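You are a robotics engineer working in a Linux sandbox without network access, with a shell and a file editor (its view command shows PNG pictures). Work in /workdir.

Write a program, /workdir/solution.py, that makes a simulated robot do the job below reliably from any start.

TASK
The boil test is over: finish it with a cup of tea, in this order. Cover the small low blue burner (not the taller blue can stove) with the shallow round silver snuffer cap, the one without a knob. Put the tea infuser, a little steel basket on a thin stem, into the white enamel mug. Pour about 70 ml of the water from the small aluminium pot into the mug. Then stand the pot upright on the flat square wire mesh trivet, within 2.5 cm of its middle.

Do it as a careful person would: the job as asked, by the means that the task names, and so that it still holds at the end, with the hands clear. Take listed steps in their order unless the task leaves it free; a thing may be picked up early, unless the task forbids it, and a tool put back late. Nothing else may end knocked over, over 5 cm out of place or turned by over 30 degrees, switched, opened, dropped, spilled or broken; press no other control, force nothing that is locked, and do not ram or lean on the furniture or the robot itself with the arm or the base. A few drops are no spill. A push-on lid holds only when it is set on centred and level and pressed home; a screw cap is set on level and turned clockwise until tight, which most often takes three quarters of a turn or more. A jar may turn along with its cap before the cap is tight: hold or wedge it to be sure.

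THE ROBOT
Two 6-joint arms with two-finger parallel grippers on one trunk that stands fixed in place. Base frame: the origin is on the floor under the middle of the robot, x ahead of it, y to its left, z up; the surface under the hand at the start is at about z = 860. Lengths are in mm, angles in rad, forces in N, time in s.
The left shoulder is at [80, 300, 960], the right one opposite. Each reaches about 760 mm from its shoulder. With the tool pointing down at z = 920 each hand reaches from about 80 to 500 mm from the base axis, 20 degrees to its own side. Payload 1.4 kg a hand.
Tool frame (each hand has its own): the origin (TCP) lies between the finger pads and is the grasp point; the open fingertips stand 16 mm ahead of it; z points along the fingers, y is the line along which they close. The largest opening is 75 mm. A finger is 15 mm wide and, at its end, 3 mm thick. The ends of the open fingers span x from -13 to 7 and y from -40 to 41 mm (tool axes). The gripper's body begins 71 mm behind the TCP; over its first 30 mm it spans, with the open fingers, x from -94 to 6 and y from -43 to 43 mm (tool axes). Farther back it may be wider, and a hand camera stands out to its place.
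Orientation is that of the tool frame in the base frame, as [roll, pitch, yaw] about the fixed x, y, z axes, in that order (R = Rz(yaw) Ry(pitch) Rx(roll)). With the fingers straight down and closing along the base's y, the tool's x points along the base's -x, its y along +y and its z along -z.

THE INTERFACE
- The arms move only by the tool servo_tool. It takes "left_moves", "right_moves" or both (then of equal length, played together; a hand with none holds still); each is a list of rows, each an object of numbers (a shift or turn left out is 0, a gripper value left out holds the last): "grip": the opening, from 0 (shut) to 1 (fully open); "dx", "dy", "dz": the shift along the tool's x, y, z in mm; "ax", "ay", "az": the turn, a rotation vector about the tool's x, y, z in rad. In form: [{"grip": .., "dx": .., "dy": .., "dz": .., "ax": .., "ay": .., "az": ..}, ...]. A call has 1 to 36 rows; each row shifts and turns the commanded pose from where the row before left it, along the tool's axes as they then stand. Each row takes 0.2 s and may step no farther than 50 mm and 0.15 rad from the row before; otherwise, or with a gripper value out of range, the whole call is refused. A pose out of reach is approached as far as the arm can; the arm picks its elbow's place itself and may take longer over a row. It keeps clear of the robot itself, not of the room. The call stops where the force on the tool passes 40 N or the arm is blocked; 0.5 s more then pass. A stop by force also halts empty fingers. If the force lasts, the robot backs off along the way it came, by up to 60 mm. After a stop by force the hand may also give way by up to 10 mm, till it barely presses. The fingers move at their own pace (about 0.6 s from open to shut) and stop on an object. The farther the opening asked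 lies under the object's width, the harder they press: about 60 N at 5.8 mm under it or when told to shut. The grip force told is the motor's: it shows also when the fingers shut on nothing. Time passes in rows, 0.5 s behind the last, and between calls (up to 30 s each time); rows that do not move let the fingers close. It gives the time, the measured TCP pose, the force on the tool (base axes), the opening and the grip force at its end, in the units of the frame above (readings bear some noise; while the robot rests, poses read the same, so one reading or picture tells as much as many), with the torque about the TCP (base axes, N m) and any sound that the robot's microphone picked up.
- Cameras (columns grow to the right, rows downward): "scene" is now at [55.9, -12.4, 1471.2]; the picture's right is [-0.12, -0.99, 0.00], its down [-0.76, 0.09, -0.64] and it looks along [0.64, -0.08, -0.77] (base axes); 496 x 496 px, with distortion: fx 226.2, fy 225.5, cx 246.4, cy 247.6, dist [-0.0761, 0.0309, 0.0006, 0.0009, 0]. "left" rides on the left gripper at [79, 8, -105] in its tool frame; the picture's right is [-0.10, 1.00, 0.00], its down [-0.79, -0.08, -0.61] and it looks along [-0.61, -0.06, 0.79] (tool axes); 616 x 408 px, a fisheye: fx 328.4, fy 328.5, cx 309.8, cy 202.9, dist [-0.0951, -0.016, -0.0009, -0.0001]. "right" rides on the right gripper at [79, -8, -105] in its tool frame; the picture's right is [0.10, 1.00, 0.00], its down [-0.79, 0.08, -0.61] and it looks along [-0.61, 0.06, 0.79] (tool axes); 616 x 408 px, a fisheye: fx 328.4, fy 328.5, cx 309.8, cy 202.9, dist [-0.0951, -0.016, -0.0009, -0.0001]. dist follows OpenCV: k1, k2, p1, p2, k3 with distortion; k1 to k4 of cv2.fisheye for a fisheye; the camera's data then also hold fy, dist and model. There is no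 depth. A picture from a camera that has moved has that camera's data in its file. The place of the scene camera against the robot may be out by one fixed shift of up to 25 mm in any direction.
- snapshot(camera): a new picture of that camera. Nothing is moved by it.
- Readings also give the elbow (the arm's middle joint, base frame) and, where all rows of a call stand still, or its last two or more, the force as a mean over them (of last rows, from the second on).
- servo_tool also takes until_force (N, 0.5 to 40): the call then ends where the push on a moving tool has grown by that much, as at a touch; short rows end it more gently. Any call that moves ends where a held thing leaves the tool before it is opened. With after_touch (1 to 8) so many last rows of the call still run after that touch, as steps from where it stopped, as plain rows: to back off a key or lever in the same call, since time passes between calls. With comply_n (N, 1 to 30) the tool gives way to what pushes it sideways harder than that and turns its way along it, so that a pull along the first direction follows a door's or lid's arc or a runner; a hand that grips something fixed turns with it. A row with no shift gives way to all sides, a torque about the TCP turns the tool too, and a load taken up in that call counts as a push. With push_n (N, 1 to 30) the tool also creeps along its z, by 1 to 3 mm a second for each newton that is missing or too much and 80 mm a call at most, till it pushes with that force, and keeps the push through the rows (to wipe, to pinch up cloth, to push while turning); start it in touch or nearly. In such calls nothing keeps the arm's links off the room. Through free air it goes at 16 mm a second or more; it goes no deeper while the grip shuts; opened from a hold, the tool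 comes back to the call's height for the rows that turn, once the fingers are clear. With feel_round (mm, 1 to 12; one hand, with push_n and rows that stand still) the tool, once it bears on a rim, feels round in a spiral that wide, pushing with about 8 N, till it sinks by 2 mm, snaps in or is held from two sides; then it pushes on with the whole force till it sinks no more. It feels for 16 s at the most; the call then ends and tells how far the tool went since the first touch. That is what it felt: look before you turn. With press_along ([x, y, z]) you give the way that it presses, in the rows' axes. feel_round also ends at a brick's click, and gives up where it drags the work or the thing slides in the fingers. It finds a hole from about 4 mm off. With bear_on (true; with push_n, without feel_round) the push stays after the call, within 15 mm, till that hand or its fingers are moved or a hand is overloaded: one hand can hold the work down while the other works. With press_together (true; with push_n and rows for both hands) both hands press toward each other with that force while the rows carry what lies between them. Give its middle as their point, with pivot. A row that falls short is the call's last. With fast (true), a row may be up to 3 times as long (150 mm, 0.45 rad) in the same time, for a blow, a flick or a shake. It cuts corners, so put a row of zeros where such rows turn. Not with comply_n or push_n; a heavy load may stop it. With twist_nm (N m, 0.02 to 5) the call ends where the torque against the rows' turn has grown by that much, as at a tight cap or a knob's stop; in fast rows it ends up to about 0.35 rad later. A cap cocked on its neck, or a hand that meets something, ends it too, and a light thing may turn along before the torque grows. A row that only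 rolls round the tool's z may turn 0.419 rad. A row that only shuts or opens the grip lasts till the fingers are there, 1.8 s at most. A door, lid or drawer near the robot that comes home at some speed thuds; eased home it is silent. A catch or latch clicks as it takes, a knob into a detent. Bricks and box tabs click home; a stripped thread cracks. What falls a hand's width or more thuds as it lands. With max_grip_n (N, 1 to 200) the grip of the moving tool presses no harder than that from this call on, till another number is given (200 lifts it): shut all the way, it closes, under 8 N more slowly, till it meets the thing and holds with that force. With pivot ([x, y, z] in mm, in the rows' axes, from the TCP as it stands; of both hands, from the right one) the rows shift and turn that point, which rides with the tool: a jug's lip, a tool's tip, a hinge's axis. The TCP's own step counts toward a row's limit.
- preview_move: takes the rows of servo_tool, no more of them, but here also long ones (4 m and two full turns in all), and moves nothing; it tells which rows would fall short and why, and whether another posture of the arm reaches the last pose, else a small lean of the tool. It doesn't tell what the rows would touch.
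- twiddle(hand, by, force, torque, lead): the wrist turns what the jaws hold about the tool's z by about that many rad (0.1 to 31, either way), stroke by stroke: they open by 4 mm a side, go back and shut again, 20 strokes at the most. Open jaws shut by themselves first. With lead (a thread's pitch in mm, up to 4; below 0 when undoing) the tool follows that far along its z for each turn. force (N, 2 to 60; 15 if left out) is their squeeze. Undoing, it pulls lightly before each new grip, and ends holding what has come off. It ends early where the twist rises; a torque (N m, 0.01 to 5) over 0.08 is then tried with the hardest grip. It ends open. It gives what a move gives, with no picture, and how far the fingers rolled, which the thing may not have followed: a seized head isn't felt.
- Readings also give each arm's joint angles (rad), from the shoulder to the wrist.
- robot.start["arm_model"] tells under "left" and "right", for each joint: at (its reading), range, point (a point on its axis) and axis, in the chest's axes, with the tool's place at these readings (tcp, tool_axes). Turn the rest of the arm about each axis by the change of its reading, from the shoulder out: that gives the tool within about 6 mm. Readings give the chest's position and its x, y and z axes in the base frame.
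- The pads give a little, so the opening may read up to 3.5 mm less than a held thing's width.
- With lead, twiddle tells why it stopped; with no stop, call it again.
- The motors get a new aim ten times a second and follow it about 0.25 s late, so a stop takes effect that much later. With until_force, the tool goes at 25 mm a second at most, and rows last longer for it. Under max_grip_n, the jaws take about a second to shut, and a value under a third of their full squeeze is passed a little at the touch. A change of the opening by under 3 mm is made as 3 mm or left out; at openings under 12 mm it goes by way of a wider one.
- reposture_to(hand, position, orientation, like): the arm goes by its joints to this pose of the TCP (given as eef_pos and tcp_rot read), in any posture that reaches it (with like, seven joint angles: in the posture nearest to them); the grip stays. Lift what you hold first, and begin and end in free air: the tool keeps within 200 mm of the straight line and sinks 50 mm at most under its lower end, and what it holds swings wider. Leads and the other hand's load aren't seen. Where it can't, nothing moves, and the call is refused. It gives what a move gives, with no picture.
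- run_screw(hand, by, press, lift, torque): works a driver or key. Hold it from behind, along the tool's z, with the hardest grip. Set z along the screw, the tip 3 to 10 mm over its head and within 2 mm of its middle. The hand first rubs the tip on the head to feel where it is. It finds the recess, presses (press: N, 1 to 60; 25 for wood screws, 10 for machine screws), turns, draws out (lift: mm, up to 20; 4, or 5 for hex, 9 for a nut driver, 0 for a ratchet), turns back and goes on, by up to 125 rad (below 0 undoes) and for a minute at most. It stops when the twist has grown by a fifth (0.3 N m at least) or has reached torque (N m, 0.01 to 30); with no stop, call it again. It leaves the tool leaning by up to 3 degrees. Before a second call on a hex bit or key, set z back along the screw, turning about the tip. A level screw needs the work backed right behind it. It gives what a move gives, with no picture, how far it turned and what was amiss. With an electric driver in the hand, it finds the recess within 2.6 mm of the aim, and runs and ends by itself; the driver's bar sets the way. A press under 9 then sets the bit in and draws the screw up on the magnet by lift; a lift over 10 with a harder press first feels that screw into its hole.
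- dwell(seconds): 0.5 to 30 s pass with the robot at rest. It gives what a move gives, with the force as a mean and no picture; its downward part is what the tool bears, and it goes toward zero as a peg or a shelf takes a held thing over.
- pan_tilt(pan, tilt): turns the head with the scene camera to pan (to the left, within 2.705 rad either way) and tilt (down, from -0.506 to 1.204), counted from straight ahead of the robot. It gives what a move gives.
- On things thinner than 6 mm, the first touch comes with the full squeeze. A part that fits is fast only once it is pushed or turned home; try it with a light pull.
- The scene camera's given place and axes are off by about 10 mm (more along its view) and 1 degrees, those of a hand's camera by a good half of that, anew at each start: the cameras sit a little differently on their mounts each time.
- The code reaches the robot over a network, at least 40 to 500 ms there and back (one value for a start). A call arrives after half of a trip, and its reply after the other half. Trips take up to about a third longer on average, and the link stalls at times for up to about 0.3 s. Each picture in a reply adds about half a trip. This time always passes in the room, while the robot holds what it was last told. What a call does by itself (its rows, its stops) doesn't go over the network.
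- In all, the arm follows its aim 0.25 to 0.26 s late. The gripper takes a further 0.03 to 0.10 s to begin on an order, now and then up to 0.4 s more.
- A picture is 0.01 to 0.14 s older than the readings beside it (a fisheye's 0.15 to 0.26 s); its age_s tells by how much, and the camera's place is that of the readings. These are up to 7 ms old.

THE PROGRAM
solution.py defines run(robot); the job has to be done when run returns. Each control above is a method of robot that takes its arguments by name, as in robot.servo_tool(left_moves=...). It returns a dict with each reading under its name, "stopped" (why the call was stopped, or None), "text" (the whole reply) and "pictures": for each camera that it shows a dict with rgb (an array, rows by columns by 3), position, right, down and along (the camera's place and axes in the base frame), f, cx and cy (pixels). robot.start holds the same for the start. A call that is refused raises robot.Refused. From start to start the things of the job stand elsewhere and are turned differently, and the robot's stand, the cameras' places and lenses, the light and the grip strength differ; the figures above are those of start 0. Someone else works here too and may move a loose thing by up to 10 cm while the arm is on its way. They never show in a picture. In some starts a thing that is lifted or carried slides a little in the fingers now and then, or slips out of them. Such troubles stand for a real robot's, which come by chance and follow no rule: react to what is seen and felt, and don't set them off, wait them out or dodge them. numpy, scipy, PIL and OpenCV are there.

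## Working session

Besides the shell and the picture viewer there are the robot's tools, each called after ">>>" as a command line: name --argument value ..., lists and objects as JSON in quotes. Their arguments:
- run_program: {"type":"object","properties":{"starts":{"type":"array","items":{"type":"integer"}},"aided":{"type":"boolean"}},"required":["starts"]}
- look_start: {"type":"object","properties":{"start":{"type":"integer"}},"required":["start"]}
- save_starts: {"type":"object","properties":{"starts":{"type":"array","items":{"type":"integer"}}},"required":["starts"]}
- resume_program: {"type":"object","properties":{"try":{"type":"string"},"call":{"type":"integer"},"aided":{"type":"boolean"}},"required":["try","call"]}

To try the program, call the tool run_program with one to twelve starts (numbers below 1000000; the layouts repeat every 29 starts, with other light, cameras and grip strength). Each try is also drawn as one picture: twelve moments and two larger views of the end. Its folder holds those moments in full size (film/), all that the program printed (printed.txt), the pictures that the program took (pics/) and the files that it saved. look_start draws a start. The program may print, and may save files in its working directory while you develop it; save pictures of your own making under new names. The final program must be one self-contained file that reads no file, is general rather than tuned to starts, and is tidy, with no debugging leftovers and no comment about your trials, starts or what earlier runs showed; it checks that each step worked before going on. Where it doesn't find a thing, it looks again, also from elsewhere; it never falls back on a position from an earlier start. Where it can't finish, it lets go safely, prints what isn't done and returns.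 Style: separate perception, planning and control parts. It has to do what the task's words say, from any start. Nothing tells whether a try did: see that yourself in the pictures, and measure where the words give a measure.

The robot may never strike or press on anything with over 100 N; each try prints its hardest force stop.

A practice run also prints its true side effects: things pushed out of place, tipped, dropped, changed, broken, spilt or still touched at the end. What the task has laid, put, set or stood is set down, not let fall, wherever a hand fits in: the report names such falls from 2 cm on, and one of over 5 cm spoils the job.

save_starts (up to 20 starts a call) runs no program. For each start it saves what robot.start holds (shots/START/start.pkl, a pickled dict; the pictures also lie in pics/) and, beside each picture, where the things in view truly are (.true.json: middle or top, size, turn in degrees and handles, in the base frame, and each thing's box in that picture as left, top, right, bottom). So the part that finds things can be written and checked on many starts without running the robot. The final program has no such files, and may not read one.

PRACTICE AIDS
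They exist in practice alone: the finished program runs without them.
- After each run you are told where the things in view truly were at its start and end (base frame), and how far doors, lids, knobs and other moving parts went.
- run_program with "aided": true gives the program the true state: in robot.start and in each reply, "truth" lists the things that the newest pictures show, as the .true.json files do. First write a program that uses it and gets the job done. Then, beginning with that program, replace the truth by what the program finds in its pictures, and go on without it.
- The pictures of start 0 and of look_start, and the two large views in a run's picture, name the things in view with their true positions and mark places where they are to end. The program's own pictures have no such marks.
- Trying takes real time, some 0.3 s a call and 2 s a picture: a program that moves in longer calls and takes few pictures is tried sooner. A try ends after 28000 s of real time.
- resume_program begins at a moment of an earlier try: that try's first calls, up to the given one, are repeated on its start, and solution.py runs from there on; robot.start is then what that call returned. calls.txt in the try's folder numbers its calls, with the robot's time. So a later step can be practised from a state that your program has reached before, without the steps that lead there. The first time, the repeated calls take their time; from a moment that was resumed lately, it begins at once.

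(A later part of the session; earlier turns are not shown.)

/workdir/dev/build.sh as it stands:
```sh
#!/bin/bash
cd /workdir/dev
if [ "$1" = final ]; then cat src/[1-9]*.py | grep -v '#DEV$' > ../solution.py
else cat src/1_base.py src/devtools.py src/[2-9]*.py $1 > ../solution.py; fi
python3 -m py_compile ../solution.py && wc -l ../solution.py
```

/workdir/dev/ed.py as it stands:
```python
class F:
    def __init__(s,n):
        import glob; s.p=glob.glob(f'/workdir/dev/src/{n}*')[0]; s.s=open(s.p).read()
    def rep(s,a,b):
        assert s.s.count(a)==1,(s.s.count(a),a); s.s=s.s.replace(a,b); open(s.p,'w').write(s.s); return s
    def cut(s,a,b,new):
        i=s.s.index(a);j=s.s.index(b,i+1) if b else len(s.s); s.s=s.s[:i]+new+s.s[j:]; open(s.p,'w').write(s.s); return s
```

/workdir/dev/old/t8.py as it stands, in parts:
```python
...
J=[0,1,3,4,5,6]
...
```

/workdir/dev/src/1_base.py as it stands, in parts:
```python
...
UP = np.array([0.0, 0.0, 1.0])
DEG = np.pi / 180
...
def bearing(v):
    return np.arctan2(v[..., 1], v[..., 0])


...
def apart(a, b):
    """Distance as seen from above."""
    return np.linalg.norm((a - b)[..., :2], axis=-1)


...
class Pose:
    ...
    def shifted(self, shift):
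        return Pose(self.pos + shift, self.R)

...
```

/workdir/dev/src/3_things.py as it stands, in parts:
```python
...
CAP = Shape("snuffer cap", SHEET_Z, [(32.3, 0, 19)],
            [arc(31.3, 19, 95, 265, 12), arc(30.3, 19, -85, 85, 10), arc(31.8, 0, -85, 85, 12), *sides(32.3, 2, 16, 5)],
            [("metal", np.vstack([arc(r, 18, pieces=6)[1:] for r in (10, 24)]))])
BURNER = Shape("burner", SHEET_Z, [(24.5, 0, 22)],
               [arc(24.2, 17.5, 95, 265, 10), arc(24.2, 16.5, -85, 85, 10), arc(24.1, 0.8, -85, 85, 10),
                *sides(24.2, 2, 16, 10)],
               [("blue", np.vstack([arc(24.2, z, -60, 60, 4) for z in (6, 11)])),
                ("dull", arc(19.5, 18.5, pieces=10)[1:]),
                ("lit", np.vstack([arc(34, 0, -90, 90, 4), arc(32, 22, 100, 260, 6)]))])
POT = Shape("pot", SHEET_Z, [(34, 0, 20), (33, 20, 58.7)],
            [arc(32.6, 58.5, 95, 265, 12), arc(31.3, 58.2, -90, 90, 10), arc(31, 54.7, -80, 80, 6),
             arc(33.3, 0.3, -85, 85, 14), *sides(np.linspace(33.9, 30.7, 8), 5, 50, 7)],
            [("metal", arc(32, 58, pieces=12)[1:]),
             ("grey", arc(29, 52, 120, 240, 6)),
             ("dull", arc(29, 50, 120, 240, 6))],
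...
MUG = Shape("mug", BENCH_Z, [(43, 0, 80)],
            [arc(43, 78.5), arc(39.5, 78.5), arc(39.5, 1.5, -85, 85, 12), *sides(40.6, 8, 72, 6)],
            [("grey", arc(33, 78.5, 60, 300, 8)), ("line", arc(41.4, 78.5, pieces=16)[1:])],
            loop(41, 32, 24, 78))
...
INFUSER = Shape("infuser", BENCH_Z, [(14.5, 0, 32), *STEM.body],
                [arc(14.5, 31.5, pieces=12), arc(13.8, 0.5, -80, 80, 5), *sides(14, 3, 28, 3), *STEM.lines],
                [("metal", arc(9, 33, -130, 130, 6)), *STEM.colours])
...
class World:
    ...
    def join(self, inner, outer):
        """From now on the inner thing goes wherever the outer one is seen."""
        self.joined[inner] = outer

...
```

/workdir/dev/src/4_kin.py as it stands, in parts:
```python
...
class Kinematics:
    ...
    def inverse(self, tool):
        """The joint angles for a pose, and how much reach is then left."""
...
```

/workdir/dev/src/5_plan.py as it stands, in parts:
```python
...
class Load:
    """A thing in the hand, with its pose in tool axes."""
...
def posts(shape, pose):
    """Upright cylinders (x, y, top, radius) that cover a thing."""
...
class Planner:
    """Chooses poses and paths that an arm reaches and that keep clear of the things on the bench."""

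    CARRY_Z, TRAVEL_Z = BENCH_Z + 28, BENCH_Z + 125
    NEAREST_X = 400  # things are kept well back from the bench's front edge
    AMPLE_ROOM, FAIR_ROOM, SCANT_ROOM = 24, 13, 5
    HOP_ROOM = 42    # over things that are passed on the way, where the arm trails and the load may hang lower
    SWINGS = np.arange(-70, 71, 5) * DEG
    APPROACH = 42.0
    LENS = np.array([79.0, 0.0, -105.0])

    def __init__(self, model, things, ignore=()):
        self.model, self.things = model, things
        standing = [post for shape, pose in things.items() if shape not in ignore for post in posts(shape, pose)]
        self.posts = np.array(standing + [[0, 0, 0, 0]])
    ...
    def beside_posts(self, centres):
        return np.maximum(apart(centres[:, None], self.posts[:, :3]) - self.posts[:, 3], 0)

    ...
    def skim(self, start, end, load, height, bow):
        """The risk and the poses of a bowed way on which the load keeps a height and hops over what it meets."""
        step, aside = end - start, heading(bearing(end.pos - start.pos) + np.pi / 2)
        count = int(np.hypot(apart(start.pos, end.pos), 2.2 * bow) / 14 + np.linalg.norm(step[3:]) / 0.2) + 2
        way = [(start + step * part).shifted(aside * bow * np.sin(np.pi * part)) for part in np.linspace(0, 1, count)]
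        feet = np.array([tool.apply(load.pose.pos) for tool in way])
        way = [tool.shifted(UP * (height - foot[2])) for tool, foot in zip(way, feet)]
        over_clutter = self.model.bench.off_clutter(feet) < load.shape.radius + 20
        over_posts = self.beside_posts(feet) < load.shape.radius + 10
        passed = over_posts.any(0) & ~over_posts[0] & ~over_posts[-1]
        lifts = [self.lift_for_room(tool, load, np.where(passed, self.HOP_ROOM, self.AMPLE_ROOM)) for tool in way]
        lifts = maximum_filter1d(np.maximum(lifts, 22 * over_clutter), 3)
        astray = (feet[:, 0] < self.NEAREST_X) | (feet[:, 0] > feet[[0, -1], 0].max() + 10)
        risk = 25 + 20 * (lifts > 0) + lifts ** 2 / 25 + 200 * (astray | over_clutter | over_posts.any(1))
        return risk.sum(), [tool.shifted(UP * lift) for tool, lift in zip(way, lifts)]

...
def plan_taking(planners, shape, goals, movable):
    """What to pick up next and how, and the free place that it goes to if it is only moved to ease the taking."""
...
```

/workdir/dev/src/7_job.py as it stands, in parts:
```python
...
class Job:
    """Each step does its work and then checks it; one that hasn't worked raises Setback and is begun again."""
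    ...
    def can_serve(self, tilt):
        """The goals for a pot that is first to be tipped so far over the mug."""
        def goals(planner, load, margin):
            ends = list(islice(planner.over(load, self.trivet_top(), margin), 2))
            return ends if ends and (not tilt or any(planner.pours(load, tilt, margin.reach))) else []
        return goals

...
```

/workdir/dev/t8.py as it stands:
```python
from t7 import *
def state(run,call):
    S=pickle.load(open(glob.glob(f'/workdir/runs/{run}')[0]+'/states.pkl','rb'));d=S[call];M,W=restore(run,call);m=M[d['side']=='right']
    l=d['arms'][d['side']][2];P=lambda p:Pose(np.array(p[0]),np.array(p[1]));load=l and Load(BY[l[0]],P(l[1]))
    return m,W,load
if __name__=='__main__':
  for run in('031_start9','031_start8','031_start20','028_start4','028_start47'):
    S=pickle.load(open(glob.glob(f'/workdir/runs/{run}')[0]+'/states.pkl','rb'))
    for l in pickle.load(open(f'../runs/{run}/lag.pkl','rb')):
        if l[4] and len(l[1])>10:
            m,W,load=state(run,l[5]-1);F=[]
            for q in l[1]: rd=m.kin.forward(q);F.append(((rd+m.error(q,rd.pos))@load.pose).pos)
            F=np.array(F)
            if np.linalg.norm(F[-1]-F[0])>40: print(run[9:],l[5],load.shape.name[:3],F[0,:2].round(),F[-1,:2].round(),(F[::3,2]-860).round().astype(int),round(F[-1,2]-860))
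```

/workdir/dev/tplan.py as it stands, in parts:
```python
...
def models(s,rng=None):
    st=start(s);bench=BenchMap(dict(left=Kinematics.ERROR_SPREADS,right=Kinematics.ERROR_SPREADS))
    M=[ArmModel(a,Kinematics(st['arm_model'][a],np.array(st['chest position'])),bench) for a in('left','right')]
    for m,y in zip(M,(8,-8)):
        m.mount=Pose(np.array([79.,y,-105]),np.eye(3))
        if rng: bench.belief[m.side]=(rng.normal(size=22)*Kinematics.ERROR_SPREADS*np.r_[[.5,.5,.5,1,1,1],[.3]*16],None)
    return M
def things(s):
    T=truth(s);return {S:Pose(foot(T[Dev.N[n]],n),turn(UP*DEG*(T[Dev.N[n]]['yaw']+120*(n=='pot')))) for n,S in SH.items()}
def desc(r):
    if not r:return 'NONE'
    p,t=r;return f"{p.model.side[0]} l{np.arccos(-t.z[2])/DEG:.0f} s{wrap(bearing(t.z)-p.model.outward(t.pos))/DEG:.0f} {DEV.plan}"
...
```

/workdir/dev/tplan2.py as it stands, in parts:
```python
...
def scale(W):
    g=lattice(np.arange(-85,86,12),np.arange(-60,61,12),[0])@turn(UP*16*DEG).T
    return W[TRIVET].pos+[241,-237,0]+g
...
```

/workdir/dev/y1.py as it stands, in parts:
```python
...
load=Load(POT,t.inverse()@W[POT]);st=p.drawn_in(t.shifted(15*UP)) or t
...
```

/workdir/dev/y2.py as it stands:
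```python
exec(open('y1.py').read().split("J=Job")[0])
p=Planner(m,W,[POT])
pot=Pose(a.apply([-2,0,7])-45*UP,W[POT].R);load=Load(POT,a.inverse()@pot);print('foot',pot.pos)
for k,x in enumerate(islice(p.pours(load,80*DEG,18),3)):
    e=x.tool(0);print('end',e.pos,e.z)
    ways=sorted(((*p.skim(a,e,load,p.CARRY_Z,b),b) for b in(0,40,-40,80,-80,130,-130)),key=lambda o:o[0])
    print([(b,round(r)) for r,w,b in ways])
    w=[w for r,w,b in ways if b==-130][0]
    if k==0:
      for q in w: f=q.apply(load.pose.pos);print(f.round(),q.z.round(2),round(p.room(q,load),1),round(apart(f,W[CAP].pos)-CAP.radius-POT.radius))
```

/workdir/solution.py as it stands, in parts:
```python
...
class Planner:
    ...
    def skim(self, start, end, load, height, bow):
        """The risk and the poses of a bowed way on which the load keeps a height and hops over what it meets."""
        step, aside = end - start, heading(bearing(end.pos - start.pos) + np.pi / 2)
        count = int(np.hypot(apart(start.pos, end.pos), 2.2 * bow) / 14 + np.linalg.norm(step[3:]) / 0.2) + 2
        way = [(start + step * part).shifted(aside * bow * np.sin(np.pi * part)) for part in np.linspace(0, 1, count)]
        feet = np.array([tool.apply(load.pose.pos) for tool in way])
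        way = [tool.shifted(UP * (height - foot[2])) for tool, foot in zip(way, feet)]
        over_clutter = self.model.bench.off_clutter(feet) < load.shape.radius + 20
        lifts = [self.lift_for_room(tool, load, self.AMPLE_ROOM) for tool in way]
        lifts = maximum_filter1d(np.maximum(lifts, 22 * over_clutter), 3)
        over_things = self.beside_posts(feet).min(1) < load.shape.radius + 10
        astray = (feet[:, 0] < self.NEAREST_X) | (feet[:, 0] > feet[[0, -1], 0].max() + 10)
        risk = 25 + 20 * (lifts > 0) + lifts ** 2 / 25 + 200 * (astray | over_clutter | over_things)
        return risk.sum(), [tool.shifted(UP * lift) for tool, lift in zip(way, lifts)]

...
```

```bash
cd /workdir/dev; python3 - <<'E'
from ed import F
F(5).rep('''        over_posts = self.beside_posts(feet) < load.shape.radius + 10
        passed = over_posts.any(0) & ~over_posts[0] & ~over_posts[-1]
''','''        beside = self.beside_posts(feet) - load.shape.radius
        over_things, passed = beside.min(1) < 10, (beside.min(0) < 10) & (beside[[0, -1]].min(0) > 50)
''')
F(5).rep("200 * (astray | over_clutter | over_posts.any(1))","200 * (astray | over_clutter | over_things)")
E
(python3 y3.py 0 > /tmp/y0 2>&1 & python3 y3.py 1 > /tmp/y1 2>&1; wait); cat /tmp/y0 /tmp/y1 | grep -B1 -- "->\|NO"
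cat > y4.py <<'E'
from tplan2 import *
runs=sorted(glob.glob('/workdir/runs/0[3-6]*/states.pkl'));seen={}
for r in runs:
    if int(r.split('/')[-2][:3])>=33: seen[r.split('/')[-2].split('start')[1]]=r
for k,r in list(seen.items())[int(sys.argv[1])::2]:
    S=pickle.load(open(r,'rb'))
    if not S: continue
    d=S[max(S)];o=[]
    for s in map(int,sys.argv[2:]):
        M=models(s);W=things(s);M[0].bench.clutter=scale(W);M[0].bench.belief={k:(np.array(b),None) for k,b in d['belief'].items()}
        W[CAP]=W[BURNER].shifted(8*UP);W[INFUSER]=W[MUG].shifted([-14,0,4]);J=Job.__new__(Job);J.at=W
        try: taken,(p,t),foot_=plan_taking([Planner(m,W) for m in M],POT,J.can_serve(80*DEG),[POT]);o.append(('S ' if foot_ is not None else '')+desc((p,t))+f' h{Load(POT,t.inverse()@W[POT]).held_at:.0f}')
        except Trouble: o.append('NONE')
    print(k,' | '.join(o),flush=True)
E
(timeout 280 python3 y4.py 0 1 > /tmp/y0 2>&1 & timeout 280 python3 y4.py 1 1 > /tmp/y1 2>&1; wait); cat /tmp/y0 /tmp/y1 | tr '\n' ';'; python3 -c "
from tplan2 import *
for s in range(29):
    W=things(s);print(s,W[POT].pos[:2].round(),round(min(apart(W[POT].pos,np.array([80,y,0])) for y in(300,-300))),round(bearing(W[POT].R[:,0])/DEG),end=' | ')"
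```

```text
6 sl14/4 ir38/14 pr34/24 pr28/21 
   -> sl14/4 ir38/16 pr34/24 pr28/21
--
22 sl15/0 il29/15^tri353 pl27/14^tri96 pl20/14 
   -> sl15/0 il29/14 pl27/14^tri96 pl20/14
--
28 sr12/0 ir30/12 pr31/25 pr23/16 
1 iSl22/3^tri420 sl23/0^tri94 ir32/12 NONE 
15 S r l62 s6 (6, 9, 30) h41;1 S r l60 s6 (13, 9, 28) h41;12 S r l60 s11 (13, 24, 24) h41;16 S r l58 s6 (24, 14, 26) h41;11 S r l60 s1 (13, 24, 31) h41;24 S r l60 s11 (13, 14, 24) h41;0 S r l58 s1 (24, 14, 29) h41;3 S r l60 s11 (13, 14, 24) h41;5 S r l60 s6 (13, 14, 28) h41;17 S r l60 s6 (13, 14, 28) h41;8 S r l60 s6 (13, 14, 28) h41;42 S r l60 s6 (13, 9, 28) h41;44 S r l62 s1 (6, 14, 33) h41;49 S r l60 s1 (13, 14, 31) h41;52 S r l60 s11 (13, 24, 24) h41;55 S r l58 s6 (24, 14, 26) h41;76 S r l60 s11 (13, 14, 24) h41;79 S r l58 s6 (24, 24, 26) h41;82 S r l60 s1 (13, 14, 31) h41;7 S r l60 s6 (13, 14, 28) h41;10 S r l62 s6 (6, 9, 30) h41;20 S r l60 s6 (13, 14, 28) h41;28 S r l60 s11 (13, 14, 24) h41;22 S r l58 s1 (24, 24, 29) h41;9 S r l58 s1 (24, 14, 29) h41;2 S r l60 s11 (13, 14, 24) h41;4 S r l60 s11 (13, 24, 24) h41;6 S r l62 s1 (6, 14, 33) h41;25 S r l60 s1 (13, 9, 31) h41;41 S r l60 s11 (13, 24, 24) h41;43 S r l60 s6 (13, 24, 28) h41;48 S r l60 s11 (13, 14, 24) h41;50 S r l58 s6 (24, 24, 26) h41;54 S r l62 s1 (6, 14, 33) h41;56 S r l60 s11 (13, 24, 24) h41;73 S r l62 s6 (6, 14, 30) h41;66 S r l60 s6 (13, 14, 28) h41;0 [ 653. -146.] 594 -40 | 1 [762. -48.] 727 -147 | 2 [659. -12.] 647 37 | 3 [716. -98.] 667 -91 | 4 [719. -61.] 682 103 | 5 [671. -96.] 625 169 | 6 [ 618. -145.] 560 -21 | 7 [ 708. -103.] 658 -110 | 8 [759. -98.] 708 140 | 9 [763. -80.] 718 -62 | 10 [620. -23.] 607 -163 | 11 [736.  55.] 700 -81 | 12 [683. -67.] 646 -151 | 13 [ 650. -107.] 602 -140 | 14 [678. -88.] 634 32 | 15 [680. -89.] 636 -3 | 16 [708.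 -57.] 674 176 | 17 [732.   7.] 715 -166 | 18 [666. -28.] 646 -5 | 19 [ 718. -110.] 666 20 | 20 [697. -42.] 669 -62 | 21 [ 713. -108.] 662 121 | 22 [667. -59.] 635 97 | 23 [ 653. -103.] 606 168 | 24 [634. -89.] 593 -89 | 25 [699. -59.] 664 -148 | 26 [650. -96.] 605 32 | 27 [664. -48.] 636 -18 | 28 [ 729. -146.] 667 -87 | 
```

```bash
cd /workdir/dev; python3 - <<'E'
from ed import F
F(5).rep('''        beside = self.beside_posts(feet) - load.shape.radius
        over_things, passed = beside.min(1) < 10, (beside.min(0) < 10) & (beside[[0, -1]].min(0) > 50)
''','''        over_posts = self.beside_posts(feet) < load.shape.radius + 10
        passed = over_posts.any(0) & ~over_posts[0] & ~over_posts[-1] & (self.posts[:, 2] < height + 10)
''')
F(5).rep("200 * (astray | over_clutter | over_things)","200 * (astray | over_clutter | over_posts.any(1))")
F(5).rep("# over things that are passed on the way,","# over low things passed on the way,")
E
(python3 y3.py 0 > /tmp/y0 2>&1 & python3 y3.py 1 > /tmp/y1 2>&1; wait); cat /tmp/y0 /tmp/y1 | grep -B1 -- "->\|NO"; python3 y2.py | sed -n 9,32p; diff old/src_065/5_plan.py src/5_plan.py
```

```text
28 sr12/0 ir30/12 pr31/25 pr23/16 
1 iSl22/3^tri420 sl23/0^tri94 ir32/12 NONE 
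--
11 sl9/0 ir30/10 pSl27/7^snu24^tri72 pr33/14 pr28/13 
   -> sl9/0 ir30/10 pSl29/14^snu31^tri72 pr33/14 pr28/13
end [ 451.04 -282.51 1025.23] [ 0.82  0.36 -0.43]
[(0, 8322), (40, 8508), (80, 8773), (130, 9233), (-130, 10287), (-40, 11357), (-80, 11489)]
[ 730. -144.  888.] [ 0.67  0.61 -0.43] 59.1 60
[ 716. -137.  917.] [ 0.67  0.6  -0.43] 54.1 45
[ 702. -130.  927.] [ 0.68  0.59 -0.43] 49.5 29
[ 688. -123.  930.] [ 0.68  0.59 -0.43] 44.8 14
[ 675. -116.  930.] [ 0.69  0.58 -0.43] 42.0 -1
[ 661. -110.  930.] [ 0.7   0.57 -0.43] 42.0 -15
[ 648. -105.  930.] [ 0.7   0.57 -0.43] 42.0 -29
[ 635. -100.  930.] [ 0.71  0.56 -0.43] 39.7 -41
[622. -95. 930.] [ 0.71  0.55 -0.43] 34.7 -51
[610. -92. 930.] [ 0.72  0.55 -0.43] 31.3 -53
[598. -89. 930.] [ 0.72  0.54 -0.43] 29.5 -47
[587. -88. 930.] [ 0.73  0.53 -0.43] 28.9 -37
[576. -87. 930.] [ 0.73  0.52 -0.43] 29.1 -28
[565. -87. 930.] [ 0.74  0.52 -0.43] 30.0 -18
[555. -89. 930.] [ 0.74  0.51 -0.43] 31.1 -9
[546. -91. 930.] [ 0.75  0.5  -0.43] 32.4 -1
[537. -95. 930.] [ 0.76  0.49 -0.43] 33.6 7
[ 529. -100.  929.] [ 0.76  0.49 -0.43] 34.4 15
[ 521. -106.  927.] [ 0.76  0.48 -0.43] 34.8 22
[ 514. -113.  923.] [ 0.77  0.47 -0.43] 35.1 30
[ 507. -121.  917.] [ 0.77  0.46 -0.43] 35.7 37
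[ 501. -130.  906.] [ 0.78  0.45 -0.43] 33.1 45
76a77
>     HOP_ROOM = 42    # over low things passed on the way, where the arm trails and the load may hang lower
146c147,149
<         lifts = [self.lift_for_room(tool, load, self.AMPLE_ROOM) for tool in way]
---
>         over_posts = self.beside_posts(feet) < load.shape.radius + 10
>         passed = over_posts.any(0) & ~over_posts[0] & ~over_posts[-1] & (self.posts[:, 2] < height + 10)
>         lifts = [self.lift_for_room(tool, load, np.where(passed, self.HOP_ROOM, self.AMPLE_ROOM)) for tool in way]
148d150
<         over_things = self.beside_posts(feet).min(1) < load.shape.radius + 10
150c152
<         risk = 25 + 20 * (lifts > 0) + lifts ** 2 / 25 + 200 * (astray | over_clutter | over_things)
---
>         risk = 25 + 20 * (lifts > 0) + lifts ** 2 / 25 + 200 * (astray | over_clutter | over_posts.any(1))
```

```bash
cd /workdir/dev; ./build.sh final; cp ../solution.py old/final_074.py; diff old/final_065.py ../solution.py | grep -c '^[<>]'; grep -c DEV ../solution.py; awk 'length>120' ../solution.py | wc -l
```

```text
1940 ../solution.py
8
0
0
```

>>> run_program --starts '[231]' --aided true

```text
start 231: the program ran to its end; ended at 445 s after 214 calls; force stops 0; side effects: none; picture: runs/074_start231/film.png
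truly, at the start (base frame, mm): silver snuffer cap middle [632.0, 8.0, 871.0], turned 0.0 degrees; small blue burner middle [610.0, -105.0, 873.0], turned 60.0 degrees; steel tea infuser middle [446.0, 8.0, 912.0], turned 17.0 degrees; enamel mug middle [463.0, -280.0, 900.0], turned -80.0 degrees; aluminium pot middle [727.0, -150.0, 891.0], turned 153.0 degrees; mesh trivet top top [495.0, -70.0, 862.0], turned -90.0 degrees; lighter trigger middle [617.0, 390.0, 881.0], slid to -0.0 (shut 0.0, open 3.0); green long lighter middle [619.0, 363.0, 870.0], turned -86.0 degrees; square mesh trivet middle [495.0, -70.0, 861.0], turned -90.0 degrees; aluminium pot lid middle [745.0, 305.0, 870.0], turned -90.0 degrees; grey stopwatch middle [735.0, 400.0, 868.0], turned -102.0 degrees; scale power button middle [669.0, -282.0, 876.0], slid to -0.0 (shut 0.0, open 2.0); scale tare button middle [693.0, -365.0, 876.0], slid to -0.0 (shut 0.0, open 2.0); small measuring cup middle [795.0, 205.0, 880.0], turned -70.0 degrees; notebook middle [735.0, 535.0, 866.0], turned -86.0 degrees; pen middle [815.0, 400.0, 865.0], turned -82.0 degrees
truly, at the end (base frame, mm): silver snuffer cap middle [610.0, -105.0, 879.0], turned -9.0 degrees; small blue burner middle [610.0, -105.0, 873.0], turned 60.0 degrees; steel tea infuser middle [441.0, -267.0, 916.0], turned -16.0 degrees; enamel mug middle [463.0, -280.0, 900.0], turned -80.0 degrees; aluminium pot middle [493.0, -76.0, 891.0], turned 140.0 degrees; mesh trivet top top [495.0, -70.0, 862.0], turned -90.0 degrees; lighter trigger middle [617.0, 390.0, 881.0], slid to -0.0 (shut 0.0, open 3.0); green long lighter middle [619.0, 363.0, 870.0], turned -86.0 degrees; teaspoon middle [605.0, -600.0, 867.0], turned -87.0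 degrees; scale power button middle [669.0, -282.0, 876.0], slid to -0.0 (shut 0.0, open 2.0)
truly, parts that move: lighter trigger slides from 0 (shut) to 3 (open) mm: -0 at the start, -0 to -0 on the way, -0 at the end; scale power button slides from 0 (shut) to 2 (open) mm: -0 at the start, -0 to -0 on the way, -0 at the end; scale tare button slides from 0 (shut) to 2 (open) mm: -0 at the start, -0 to -0 on the way, -0 at the end; stopwatch start button slides from 0 (shut) to 2 (open) mm: -0 at the start, -0 to -0 on the way, -0 at the end; stopwatch reset button slides from 0 (shut) to 2 (open) mm: -0 at the start, -0 to -0 on the way, -0 at the end
Done, with about 71 ml in the mug
```

>>> run_program --starts '[243,260,209,211]'

```text
start 243: the program ran to its end; ended at 566 s after 260 calls; force stops 0; side effects: none; picture: runs/075_start243/film.png
truly, at the start (base frame, mm): silver snuffer cap middle [683.0, 219.0, 871.0], turned -7.0 degrees; small blue burner middle [700.0, 145.0, 873.0], turned -90.0 degrees; steel tea infuser middle [426.0, 180.0, 912.0], turned -89.0 degrees; enamel mug middle [560.0, -24.0, 900.0], turned 75.0 degrees; aluminium pot middle [734.0, 50.0, 891.0], turned 159.0 degrees; mesh trivet top top [545.0, 130.0, 862.0], turned -90.0 degrees; square mesh trivet middle [545.0, 130.0, 861.0], turned -90.0 degrees; teaspoon middle [655.0, -400.0, 867.0], turned -87.0 degrees; aluminium heat sheet middle [744.0, 130.0, 861.0], turned -90.0 degrees; scale power button middle [719.0, -82.0, 876.0], slid to -0.0 (shut 0.0, open 2.0); sponge middle [690.0, -565.0, 876.0]; white bottle cap middle [790.0, -245.0, 867.0], turned -90.0 degrees; lighter trigger middle [667.0, 590.0, 881.0], slid to -0.0 (shut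 0.0, open 3.0); green long lighter middle [669.0, 563.0, 870.0], turned -86.0 degrees; small mesh pot stand middle [789.0, 168.0, 880.0], turned -62.0 degrees; black digital scale middle [786.0, -107.0, 869.0], turned -74.0 degrees
truly, at the end (base frame, mm): silver snuffer cap middle [700.0, 144.0, 879.0], turned -14.0 degrees; steel tea infuser middle [541.0, -44.0, 916.0], turned -114.0 degrees; enamel mug middle [560.0, -24.0, 900.0], turned 75.0 degrees; aluminium pot middle [544.0, 124.0, 891.0], turned 161.0 degrees; mesh trivet top top [545.0, 130.0, 862.0], turned -90.0 degrees; teaspoon middle [655.0, -400.0, 867.0], turned -87.0 degrees; square mesh trivet middle [545.0, 130.0, 861.0], turned -90.0 degrees; green long lighter middle [669.0, 563.0, 870.0], turned -86.0 degrees
truly, parts that move: scale power button slides from 0 (shut) to 2 (open) mm: -0 at the start, -0 to -0 on the way, -0 at the end; lighter trigger slides from 0 (shut) to 3 (open) mm: -0 at the start, -0 to -0 on the way, -0 at the end; scale tare button slides from 0 (shut) to 2 (open) mm: -0 at the start, -0 to -0 on the way, -0 at the end
Done, with about 72 ml in the mug

start 260: the program ran to its end; ended at 515 s after 227 calls; force stops 0; side effects: none; picture: runs/075_start260/film.png
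truly, at the start (base frame, mm): silver snuffer cap middle [632.0, 8.0, 871.0], turned 0.0 degrees; small blue burner middle [610.0, -105.0, 873.0], turned 60.0 degrees; steel tea infuser middle [446.0, 8.0, 912.0], turned 17.0 degrees; enamel mug middle [463.0, -280.0, 900.0], turned -80.0 degrees; aluminium pot middle [727.0, -150.0, 891.0], turned 153.0 degrees; mesh trivet top top [495.0, -70.0, 862.0], turned -90.0 degrees; lighter trigger middle [617.0, 390.0, 881.0], slid to -0.0 (shut 0.0, open 3.0); green long lighter middle [619.0, 363.0, 870.0], turned -86.0 degrees; square mesh trivet middle [495.0, -70.0, 861.0], turned -90.0 degrees; aluminium pot lid middle [745.0, 305.0, 870.0], turned -90.0 degrees; grey stopwatch middle [735.0, 400.0, 868.0], turned -102.0 degrees; scale power button middle [669.0, -282.0, 876.0], slid to -0.0 (shut 0.0, open 2.0); scale tare button middle [693.0, -365.0, 876.0], slid to -0.0 (shut 0.0, open 2.0); small measuring cup middle [795.0, 205.0, 880.0], turned -70.0 degrees; notebook middle [735.0, 535.0, 866.0], turned -86.0 degrees; black digital scale middle [736.0, -307.0, 869.0], turned -74.0 degrees
truly, at the end (base frame, mm): silver snuffer cap middle [609.0, -106.0, 879.0], turned -29.0 degrees; steel tea infuser middle [443.0, -268.0, 916.0], turned -20.0 degrees; enamel mug middle [463.0, -280.0, 900.0], turned -80.0 degrees; aluminium pot middle [493.0, -76.0, 891.0], turned 143.0 degrees; mesh trivet top top [495.0, -70.0, 862.0], turned -90.0 degrees; lighter trigger middle [617.0, 390.0, 881.0], slid to -0.0 (shut 0.0, open 3.0); green long lighter middle [619.0, 363.0, 870.0], turned -86.0 degrees; teaspoon middle [605.0, -600.0, 867.0], turned -87.0 degrees; scale power button middle [669.0, -282.0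, 876.0], slid to -0.0 (shut 0.0, open 2.0)
truly, parts that move: lighter trigger slides from 0 (shut) to 3 (open) mm: -0 at the start, -0 to -0 on the way, -0 at the end; scale power button slides from 0 (shut) to 2 (open) mm: -0 at the start, -0 to -0 on the way, -0 at the end; scale tare button slides from 0 (shut) to 2 (open) mm: -0 at the start, -0 to -0 on the way, -0 at the end; stopwatch start button slides from 0 (shut) to 2 (open) mm: -0 at the start, -0 to -0 on the way, -0 at the end; stopwatch reset button slides from 0 (shut) to 2 (open) mm: -0 at the start, -0 to -0 on the way, -0 at the end
Trying again: the snuffer cap isn't where it was
Done, with about 72 ml in the mug

start 209: the program ran to its end; ended at 418 s after 215 calls; force stops 0; side effects: none; picture: runs/075_start209/film.png
truly, at the start (base frame, mm): silver snuffer cap middle [648.0, 71.0, 871.0], turned -111.0 degrees; small blue burner middle [629.0, -50.0, 873.0], turned -123.0 degrees; steel tea infuser middle [418.0, 114.0, 912.0], turned 30.0 degrees; enamel mug middle [392.0, -263.0, 900.0], turned 71.0 degrees; aluminium pot middle [621.0, -149.0, 891.0], turned -141.0 degrees; mesh trivet top top [495.0, -70.0, 862.0], turned -90.0 degrees; scale power button middle [669.0, -282.0, 876.0], slid to -0.0 (shut 0.0, open 2.0); scale tare button middle [693.0, -365.0, 876.0], slid to -0.0 (shut 0.0, open 2.0); square mesh trivet middle [495.0, -70.0, 861.0], turned -90.0 degrees; black digital scale middle [736.0, -307.0, 869.0], turned -74.0 degrees; green long lighter middle [619.0, 363.0, 870.0], turned -86.0 degrees; white bottle cap middle [740.0, -445.0, 867.0], turned -90.0 degrees; aluminium heat sheet middle [694.0, -70.0, 861.0], turned -90.0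 degrees; teaspoon middle [605.0, -600.0, 867.0], turned -87.0 degrees; aluminium pot lid middle [745.0, 305.0, 870.0], turned -90.0 degrees; grey stopwatch middle [735.0, 400.0, 868.0], turned -102.0 degrees
truly, at the end (base frame, mm): silver snuffer cap middle [630.0, -51.0, 879.0], turned -121.0 degrees; small blue burner middle [629.0, -50.0, 873.0], turned -123.0 degrees; steel tea infuser middle [372.0, -281.0, 916.0], turned -20.0 degrees; enamel mug middle [392.0, -263.0, 900.0], turned 71.0 degrees; aluminium pot middle [501.0, -73.0, 891.0], turned -131.0 degrees; mesh trivet top top [495.0, -70.0, 862.0], turned -90.0 degrees; lighter trigger middle [617.0, 390.0, 881.0], slid to -0.0 (shut 0.0, open 3.0); green long lighter middle [619.0, 363.0, 870.0], turned -86.0 degrees; teaspoon middle [605.0, -600.0, 867.0], turned -87.0 degrees; scale power button middle [669.0, -282.0, 876.0], slid to -0.0 (shut 0.0, open 2.0)
truly, parts that move: scale power button slides from 0 (shut) to 2 (open) mm: -0 at the start, -0 to -0 on the way, -0 at the end; scale tare button slides from 0 (shut) to 2 (open) mm: -0 at the start, -0 to -0 on the way, -0 at the end; lighter trigger slides from 0 (shut) to 3 (open) mm: -0 at the start, -0 to -0 on the way, -0 at the end; stopwatch start button slides from 0 (shut) to 2 (open) mm: -0 at the start, -0 to -0 on the way, -0 at the end; stopwatch reset button slides from 0 (shut) to 2 (open) mm: -0 at the start, -0 to -0 on the way, -0 at the end
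Done, with about 66 ml in the mug

start 211: the program ran to its end; ended at 473 s after 245 calls; force stops 0; side effects: none; picture: runs/075_start211/film.png
truly, at the start (base frame, mm): silver snuffer cap middle [644.0, 91.0, 871.0], turned 91.0 degrees; small blue burner middle [610.0, -7.0, 873.0], turned 22.0 degrees; steel tea infuser middle [493.0, 218.0, 912.0], turned 159.0 degrees; enamel mug middle [423.0, -235.0, 900.0], turned -154.0 degrees; aluminium pot middle [757.0, -93.0, 891.0], turned 20.0 degrees; mesh trivet top top [495.0, -20.0, 862.0], turned -90.0 degrees; scale power button middle [669.0, -232.0, 876.0], slid to -0.0 (shut 0.0, open 2.0); scale tare button middle [693.0, -315.0, 876.0], slid to -0.0 (shut 0.0, open 2.0); black digital scale middle [736.0, -257.0, 869.0], turned -74.0 degrees; white bottle cap middle [740.0, -395.0, 867.0], turned -90.0 degrees; green long lighter middle [619.0, 413.0, 870.0], turned -86.0 degrees; square mesh trivet middle [495.0, -20.0, 861.0], turned -90.0 degrees; teaspoon middle [605.0, -550.0, 867.0], turned -87.0 degrees; aluminium heat sheet middle [694.0, -20.0, 861.0], turned -90.0 degrees; stopwatch start button middle [717.0, 442.0, 878.0], slid to -0.0 (shut 0.0, open 2.0); aluminium pot lid middle [745.0, 355.0, 870.0], turned -90.0 degrees
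truly, at the end (base frame, mm): silver snuffer cap middle [610.0, -7.0, 879.0], turned 81.0 degrees; small blue burner middle [610.0, -7.0, 873.0], turned 22.0 degrees; steel tea infuser middle [420.0, -228.0, 916.0], turned 114.0 degrees; enamel mug middle [423.0, -235.0, 900.0], turned -154.0 degrees; aluminium pot middle [493.0, -18.0, 891.0], turned 43.0 degrees; mesh trivet top top [495.0, -20.0, 862.0], turned -90.0 degrees; green long lighter middle [619.0, 413.0, 870.0], turned -86.0 degrees; teaspoon middle [605.0, -550.0, 867.0], turned -87.0 degrees; scale tare button middle [693.0, -315.0, 876.0], slid to -0.0 (shut 0.0, open 2.0)
truly, parts that move: scale power button slides from 0 (shut) to 2 (open) mm: -0 at the start, -0 to -0 on the way, -0 at the end; scale tare button slides from 0 (shut) to 2 (open) mm: -0 at the start, -0 to -0 on the way, -0 at the end; stopwatch start button slides from 0 (shut) to 2 (open) mm: -0 at the start, -0 to -0 on the way, -0 at the end; lighter trigger slides from 0 (shut) to 3 (open) mm: -0 at the start, -0 to -0 on the way, -0 at the end; stopwatch reset button slides from 0 (shut) to 2 (open) mm: -0 at the start, -0 to -0 on the way, -0 at the end
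Done, with about 68 ml in the mug
```

>>> run_program --starts '[212,213,215,216]'

```text
start 212: the program ran to its end; ended at 501 s after 259 calls; force stops 0; side effects: none; picture: runs/076_start212/film.png
truly, at the start (base frame, mm): silver snuffer cap middle [638.0, 127.0, 871.0], turned -66.0 degrees; small blue burner middle [631.0, 14.0, 873.0], turned -77.0 degrees; steel tea infuser middle [496.0, 120.0, 912.0], turned -43.0 degrees; enamel mug middle [395.0, -228.0, 900.0], turned -70.0 degrees; aluminium pot middle [763.0, -85.0, 891.0], turned 178.0 degrees; mesh trivet top top [495.0, -20.0, 862.0], turned -90.0 degrees; scale power button middle [669.0, -232.0, 876.0], slid to -0.0 (shut 0.0, open 2.0); scale tare button middle [693.0, -315.0, 876.0], slid to -0.0 (shut 0.0, open 2.0); black digital scale middle [736.0, -257.0, 869.0], turned -74.0 degrees; white bottle cap middle [740.0, -395.0, 867.0], turned -90.0 degrees; green long lighter middle [619.0, 413.0, 870.0], turned -86.0 degrees; square mesh trivet middle [495.0, -20.0, 861.0], turned -90.0 degrees; teaspoon middle [605.0, -550.0, 867.0], turned -87.0 degrees; aluminium heat sheet middle [694.0, -20.0, 861.0], turned -90.0 degrees; aluminium pot lid middle [745.0, 355.0, 870.0], turned -90.0 degrees; dark weighing dish middle [853.0, -231.0, 875.0], turned -90.0 degrees
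truly, at the end (base frame, mm): silver snuffer cap middle [629.0, 14.0, 879.0], turned -39.0 degrees; small blue burner middle [631.0, 14.0, 873.0], turned -77.0 degrees; steel tea infuser middle [381.0, -215.0, 916.0], turned -72.0 degrees; enamel mug middle [395.0, -228.0, 900.0], turned -70.0 degrees; aluminium pot middle [498.0, -24.0, 891.0], turned -136.0 degrees; mesh trivet top top [495.0, -20.0, 862.0], turned -90.0 degrees; lighter trigger middle [617.0, 440.0, 881.0], slid to -0.0 (shut 0.0, open 3.0); green long lighter middle [619.0, 413.0, 870.0], turned -86.0 degrees; teaspoon middle [605.0, -550.0, 867.0], turned -87.0 degrees
truly, parts that move: scale power button slides from 0 (shut) to 2 (open) mm: -0 at the start, -0 to -0 on the way, -0 at the end; scale tare button slides from 0 (shut) to 2 (open) mm: -0 at the start, -0 to -0 on the way, -0 at the end; thermometer power button slides from 0 (shut) to 2 (open) mm: -0 at the start, -0 to -0 on the way, -0 at the end; thermometer unit button slides from 0 (shut) to 2 (open) mm: -0 at the start, -0 to -0 on the way, -0 at the end; lighter trigger slides from 0 (shut) to 3 (open) mm: -0 at the start, -0 to -0 on the way, -0 at the end; stopwatch start button slides from 0 (shut) to 2 (open) mm: -0 at the start, -0 to -0 on the way, -0 at the end; stopwatch reset button slides from 0 (shut) to 2 (open) mm: -0 at the start, -0 to -0 on the way, -0 at the end
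Done, with about 69 ml in the mug

start 213: the program ran to its end; ended at 531 s after 247 calls; force stops 0; side effects: none; picture: runs/076_start213/film.png
truly, at the start (base frame, mm): silver snuffer cap middle [625.0, 161.0, 871.0], turned 47.0 degrees; small blue burner middle [647.0, 68.0, 873.0], turned 74.0 degrees; steel tea infuser middle [558.0, 241.0, 912.0], turned 31.0 degrees; enamel mug middle [495.0, -218.0, 900.0], turned 172.0 degrees; aluminium pot middle [615.0, -22.0, 891.0], turned 77.0 degrees; mesh trivet top top [495.0, 30.0, 862.0], turned -90.0 degrees; square mesh trivet middle [495.0, 30.0, 861.0], turned -90.0 degrees; lighter trigger middle [617.0, 490.0, 881.0], slid to -0.0 (shut 0.0, open 3.0); green long lighter middle [619.0, 463.0, 870.0], turned -86.0 degrees; aluminium pot lid middle [745.0, 405.0, 870.0], turned -90.0 degrees; teaspoon middle [605.0, -500.0, 867.0], turned -87.0 degrees; scale power button middle [669.0, -182.0, 876.0], slid to -0.0 (shut 0.0, open 2.0); aluminium heat sheet middle [694.0, 30.0, 861.0], turned -90.0 degrees; scale tare button middle [693.0, -265.0, 876.0], slid to -0.0 (shut 0.0, open 2.0); grey stopwatch middle [735.0, 500.0, 868.0], turned -102.0 degrees; small measuring cup middle [795.0, 305.0, 880.0], turned -70.0 degrees
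truly, at the end (base frame, mm): silver snuffer cap middle [645.0, 69.0, 879.0], turned 4.0 degrees; small blue burner middle [647.0, 68.0, 873.0], turned 74.0 degrees; steel tea infuser middle [496.0, -222.0, 916.0], turned -12.0 degrees; enamel mug middle [495.0, -218.0, 900.0], turned 172.0 degrees; aluminium pot middle [491.0, 32.0, 891.0], turned 88.0 degrees; mesh trivet top top [495.0, 30.0, 862.0], turned -90.0 degrees; teaspoon middle [605.0, -500.0, 867.0], turned -87.0 degrees; green long lighter middle [619.0, 463.0, 870.0], turned -86.0 degrees; sponge middle [640.0, -665.0, 876.0]
truly, parts that move: lighter trigger slides from 0 (shut) to 3 (open) mm: -0 at the start, -0 to -0 on the way, -0 at the end; scale power button slides from 0 (shut) to 2 (open) mm: -0 at the start, -0 to -0 on the way, -0 at the end; scale tare button slides from 0 (shut) to 2 (open) mm: -0 at the start, -0 to -0 on the way, -0 at the end; stopwatch start button slides from 0 (shut) to 2 (open) mm: -0 at the start, -0 to -0 on the way, -0 at the end
Done, with about 70 ml in the mug

start 215: the program ran to its end; ended at 500 s after 243 calls; force stops 0; side effects: none; picture: runs/076_start215/film.png
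truly, at the start (base frame, mm): silver snuffer cap middle [718.0, 174.0, 871.0], turned -71.0 degrees; small blue burner middle [677.0, 38.0, 873.0], turned 7.0 degrees; steel tea infuser middle [605.0, 0.0, 912.0], turned 113.0 degrees; enamel mug middle [498.0, -242.0, 900.0], turned -170.0 degrees; aluminium pot middle [678.0, -67.0, 891.0], turned 89.0 degrees; mesh trivet top top [545.0, 30.0, 862.0], turned -90.0 degrees; square mesh trivet middle [545.0, 30.0, 861.0], turned -90.0 degrees; lighter trigger middle [667.0, 490.0, 881.0], slid to -0.0 (shut 0.0, open 3.0); green long lighter middle [669.0, 463.0, 870.0], turned -86.0 degrees; aluminium pot lid middle [795.0, 405.0, 870.0], turned -90.0 degrees; teaspoon middle [655.0, -500.0, 867.0], turned -87.0 degrees; stopwatch start button middle [767.0, 492.0, 878.0], slid to -0.0 (shut 0.0, open 2.0); aluminium heat sheet middle [744.0, 30.0, 861.0], turned -90.0 degrees; stopwatch reset button middle [772.0, 515.0, 878.0], slid to -0.0 (shut 0.0, open 2.0); scale tare button middle [743.0, -265.0, 876.0], slid to -0.0 (shut 0.0, open 2.0); grey stopwatch middle [785.0, 500.0, 868.0], turned -102.0 degrees
truly, at the end (base frame, mm): silver snuffer cap middle [675.0, 37.0, 879.0], turned -96.0 degrees; small blue burner middle [677.0, 38.0, 873.0], turned 7.0 degrees; steel tea infuser middle [498.0, -241.0, 916.0], turned 92.0 degrees; enamel mug middle [498.0, -242.0, 900.0], turned -170.0 degrees; aluminium pot middle [542.0, 28.0, 891.0], turned 97.0 degrees; mesh trivet top top [545.0, 30.0, 862.0], turned -90.0 degrees; teaspoon middle [655.0, -500.0, 867.0], turned -87.0 degrees; green long lighter middle [669.0, 463.0, 870.0], turned -86.0 degrees
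truly, parts that move: lighter trigger slides from 0 (shut) to 3 (open) mm: -0 at the start, -0 to -0 on the way, -0 at the end; stopwatch start button slides from 0 (shut) to 2 (open) mm: -0 at the start, -0 to -0 on the way, -0 at the end; stopwatch reset button slides from 0 (shut) to 2 (open) mm: -0 at the start, -0 to -0 on the way, -0 at the end; scale tare button slides from 0 (shut) to 2 (open) mm: -0 at the start, -0 to -0 on the way, -0 at the end; scale power button slides from 0 (shut) to 2 (open) mm: -0 at the start, -0 to -0 on the way, -0 at the end; thermometer power button slides from 0 (shut) to 2 (open) mm: -0 at the start, -0 to -0 on the way, -0 at the end; thermometer unit button slides from 0 (shut) to 2 (open) mm: -0 at the start, -0 to -0 on the way, -0 at the end
Done, with about 69 ml in the mug

start 216: the program ran to its end; ended at 436 s after 221 calls; force stops 0; side effects: none; picture: runs/076_start216/film.png
truly, at the start (base frame, mm): silver snuffer cap middle [627.0, 94.0, 871.0], turned -139.0 degrees; small blue burner middle [650.0, -5.0, 873.0], turned -90.0 degrees; steel tea infuser middle [467.0, 88.0, 912.0], turned -52.0 degrees; enamel mug middle [538.0, -280.0, 900.0], turned 95.0 degrees; aluminium pot middle [645.0, -108.0, 891.0], turned 100.0 degrees; mesh trivet top top [495.0, -20.0, 862.0], turned -90.0 degrees; lighter trigger middle [617.0, 440.0, 881.0], slid to -0.0 (shut 0.0, open 3.0); green long lighter middle [619.0, 413.0, 870.0], turned -86.0 degrees; scale power button middle [669.0, -232.0, 876.0], slid to -0.0 (shut 0.0, open 2.0); scale tare button middle [693.0, -315.0, 876.0], slid to -0.0 (shut 0.0, open 2.0); square mesh trivet middle [495.0, -20.0, 861.0], turned -90.0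 degrees; teaspoon middle [605.0, -550.0, 867.0], turned -87.0 degrees; black digital scale middle [736.0, -257.0, 869.0], turned -74.0 degrees; stopwatch start button middle [717.0, 442.0, 878.0], slid to -0.0 (shut 0.0, open 2.0); aluminium pot lid middle [745.0, 355.0, 870.0], turned -90.0 degrees; white bottle cap middle [740.0, -395.0, 867.0], turned -90.0 degrees
truly, at the end (base frame, mm): silver snuffer cap middle [652.0, -7.0, 879.0], turned -161.0 degrees; small blue burner middle [650.0, -5.0, 873.0], turned -90.0 degrees; steel tea infuser middle [522.0, -295.0, 916.0], turned -94.0 degrees; enamel mug middle [538.0, -280.0, 900.0], turned 94.0 degrees; aluminium pot middle [493.0, -21.0, 891.0], turned 116.0 degrees; mesh trivet top top [495.0, -20.0, 862.0], turned -90.0 degrees; lighter trigger middle [617.0, 440.0, 881.0], slid to -0.0 (shut 0.0, open 3.0); green long lighter middle [619.0, 413.0, 870.0], turned -86.0 degrees; teaspoon middle [605.0, -550.0, 867.0], turned -87.0 degrees
truly, parts that move: lighter trigger slides from 0 (shut) to 3 (open) mm: -0 at the start, -0 to -0 on the way, -0 at the end; scale power button slides from 0 (shut) to 2 (open) mm: -0 at the start, -0 to -0 on the way, -0 at the end; scale tare button slides from 0 (shut) to 2 (open) mm: -0 at the start, -0 to -0 on the way, -0 at the end; stopwatch start button slides from 0 (shut) to 2 (open) mm: -0 at the start, -0 to -0 on the way, -0 at the end; stopwatch reset button slides from 0 (shut) to 2 (open) mm: -0 at the start, -0 to -0 on the way, -0 at the end; thermometer power button slides from 0 (shut) to 2 (open) mm: -0 at the start, -0 to -0 on the way, -0 at the end
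Done, with about 73 ml in the mug
```

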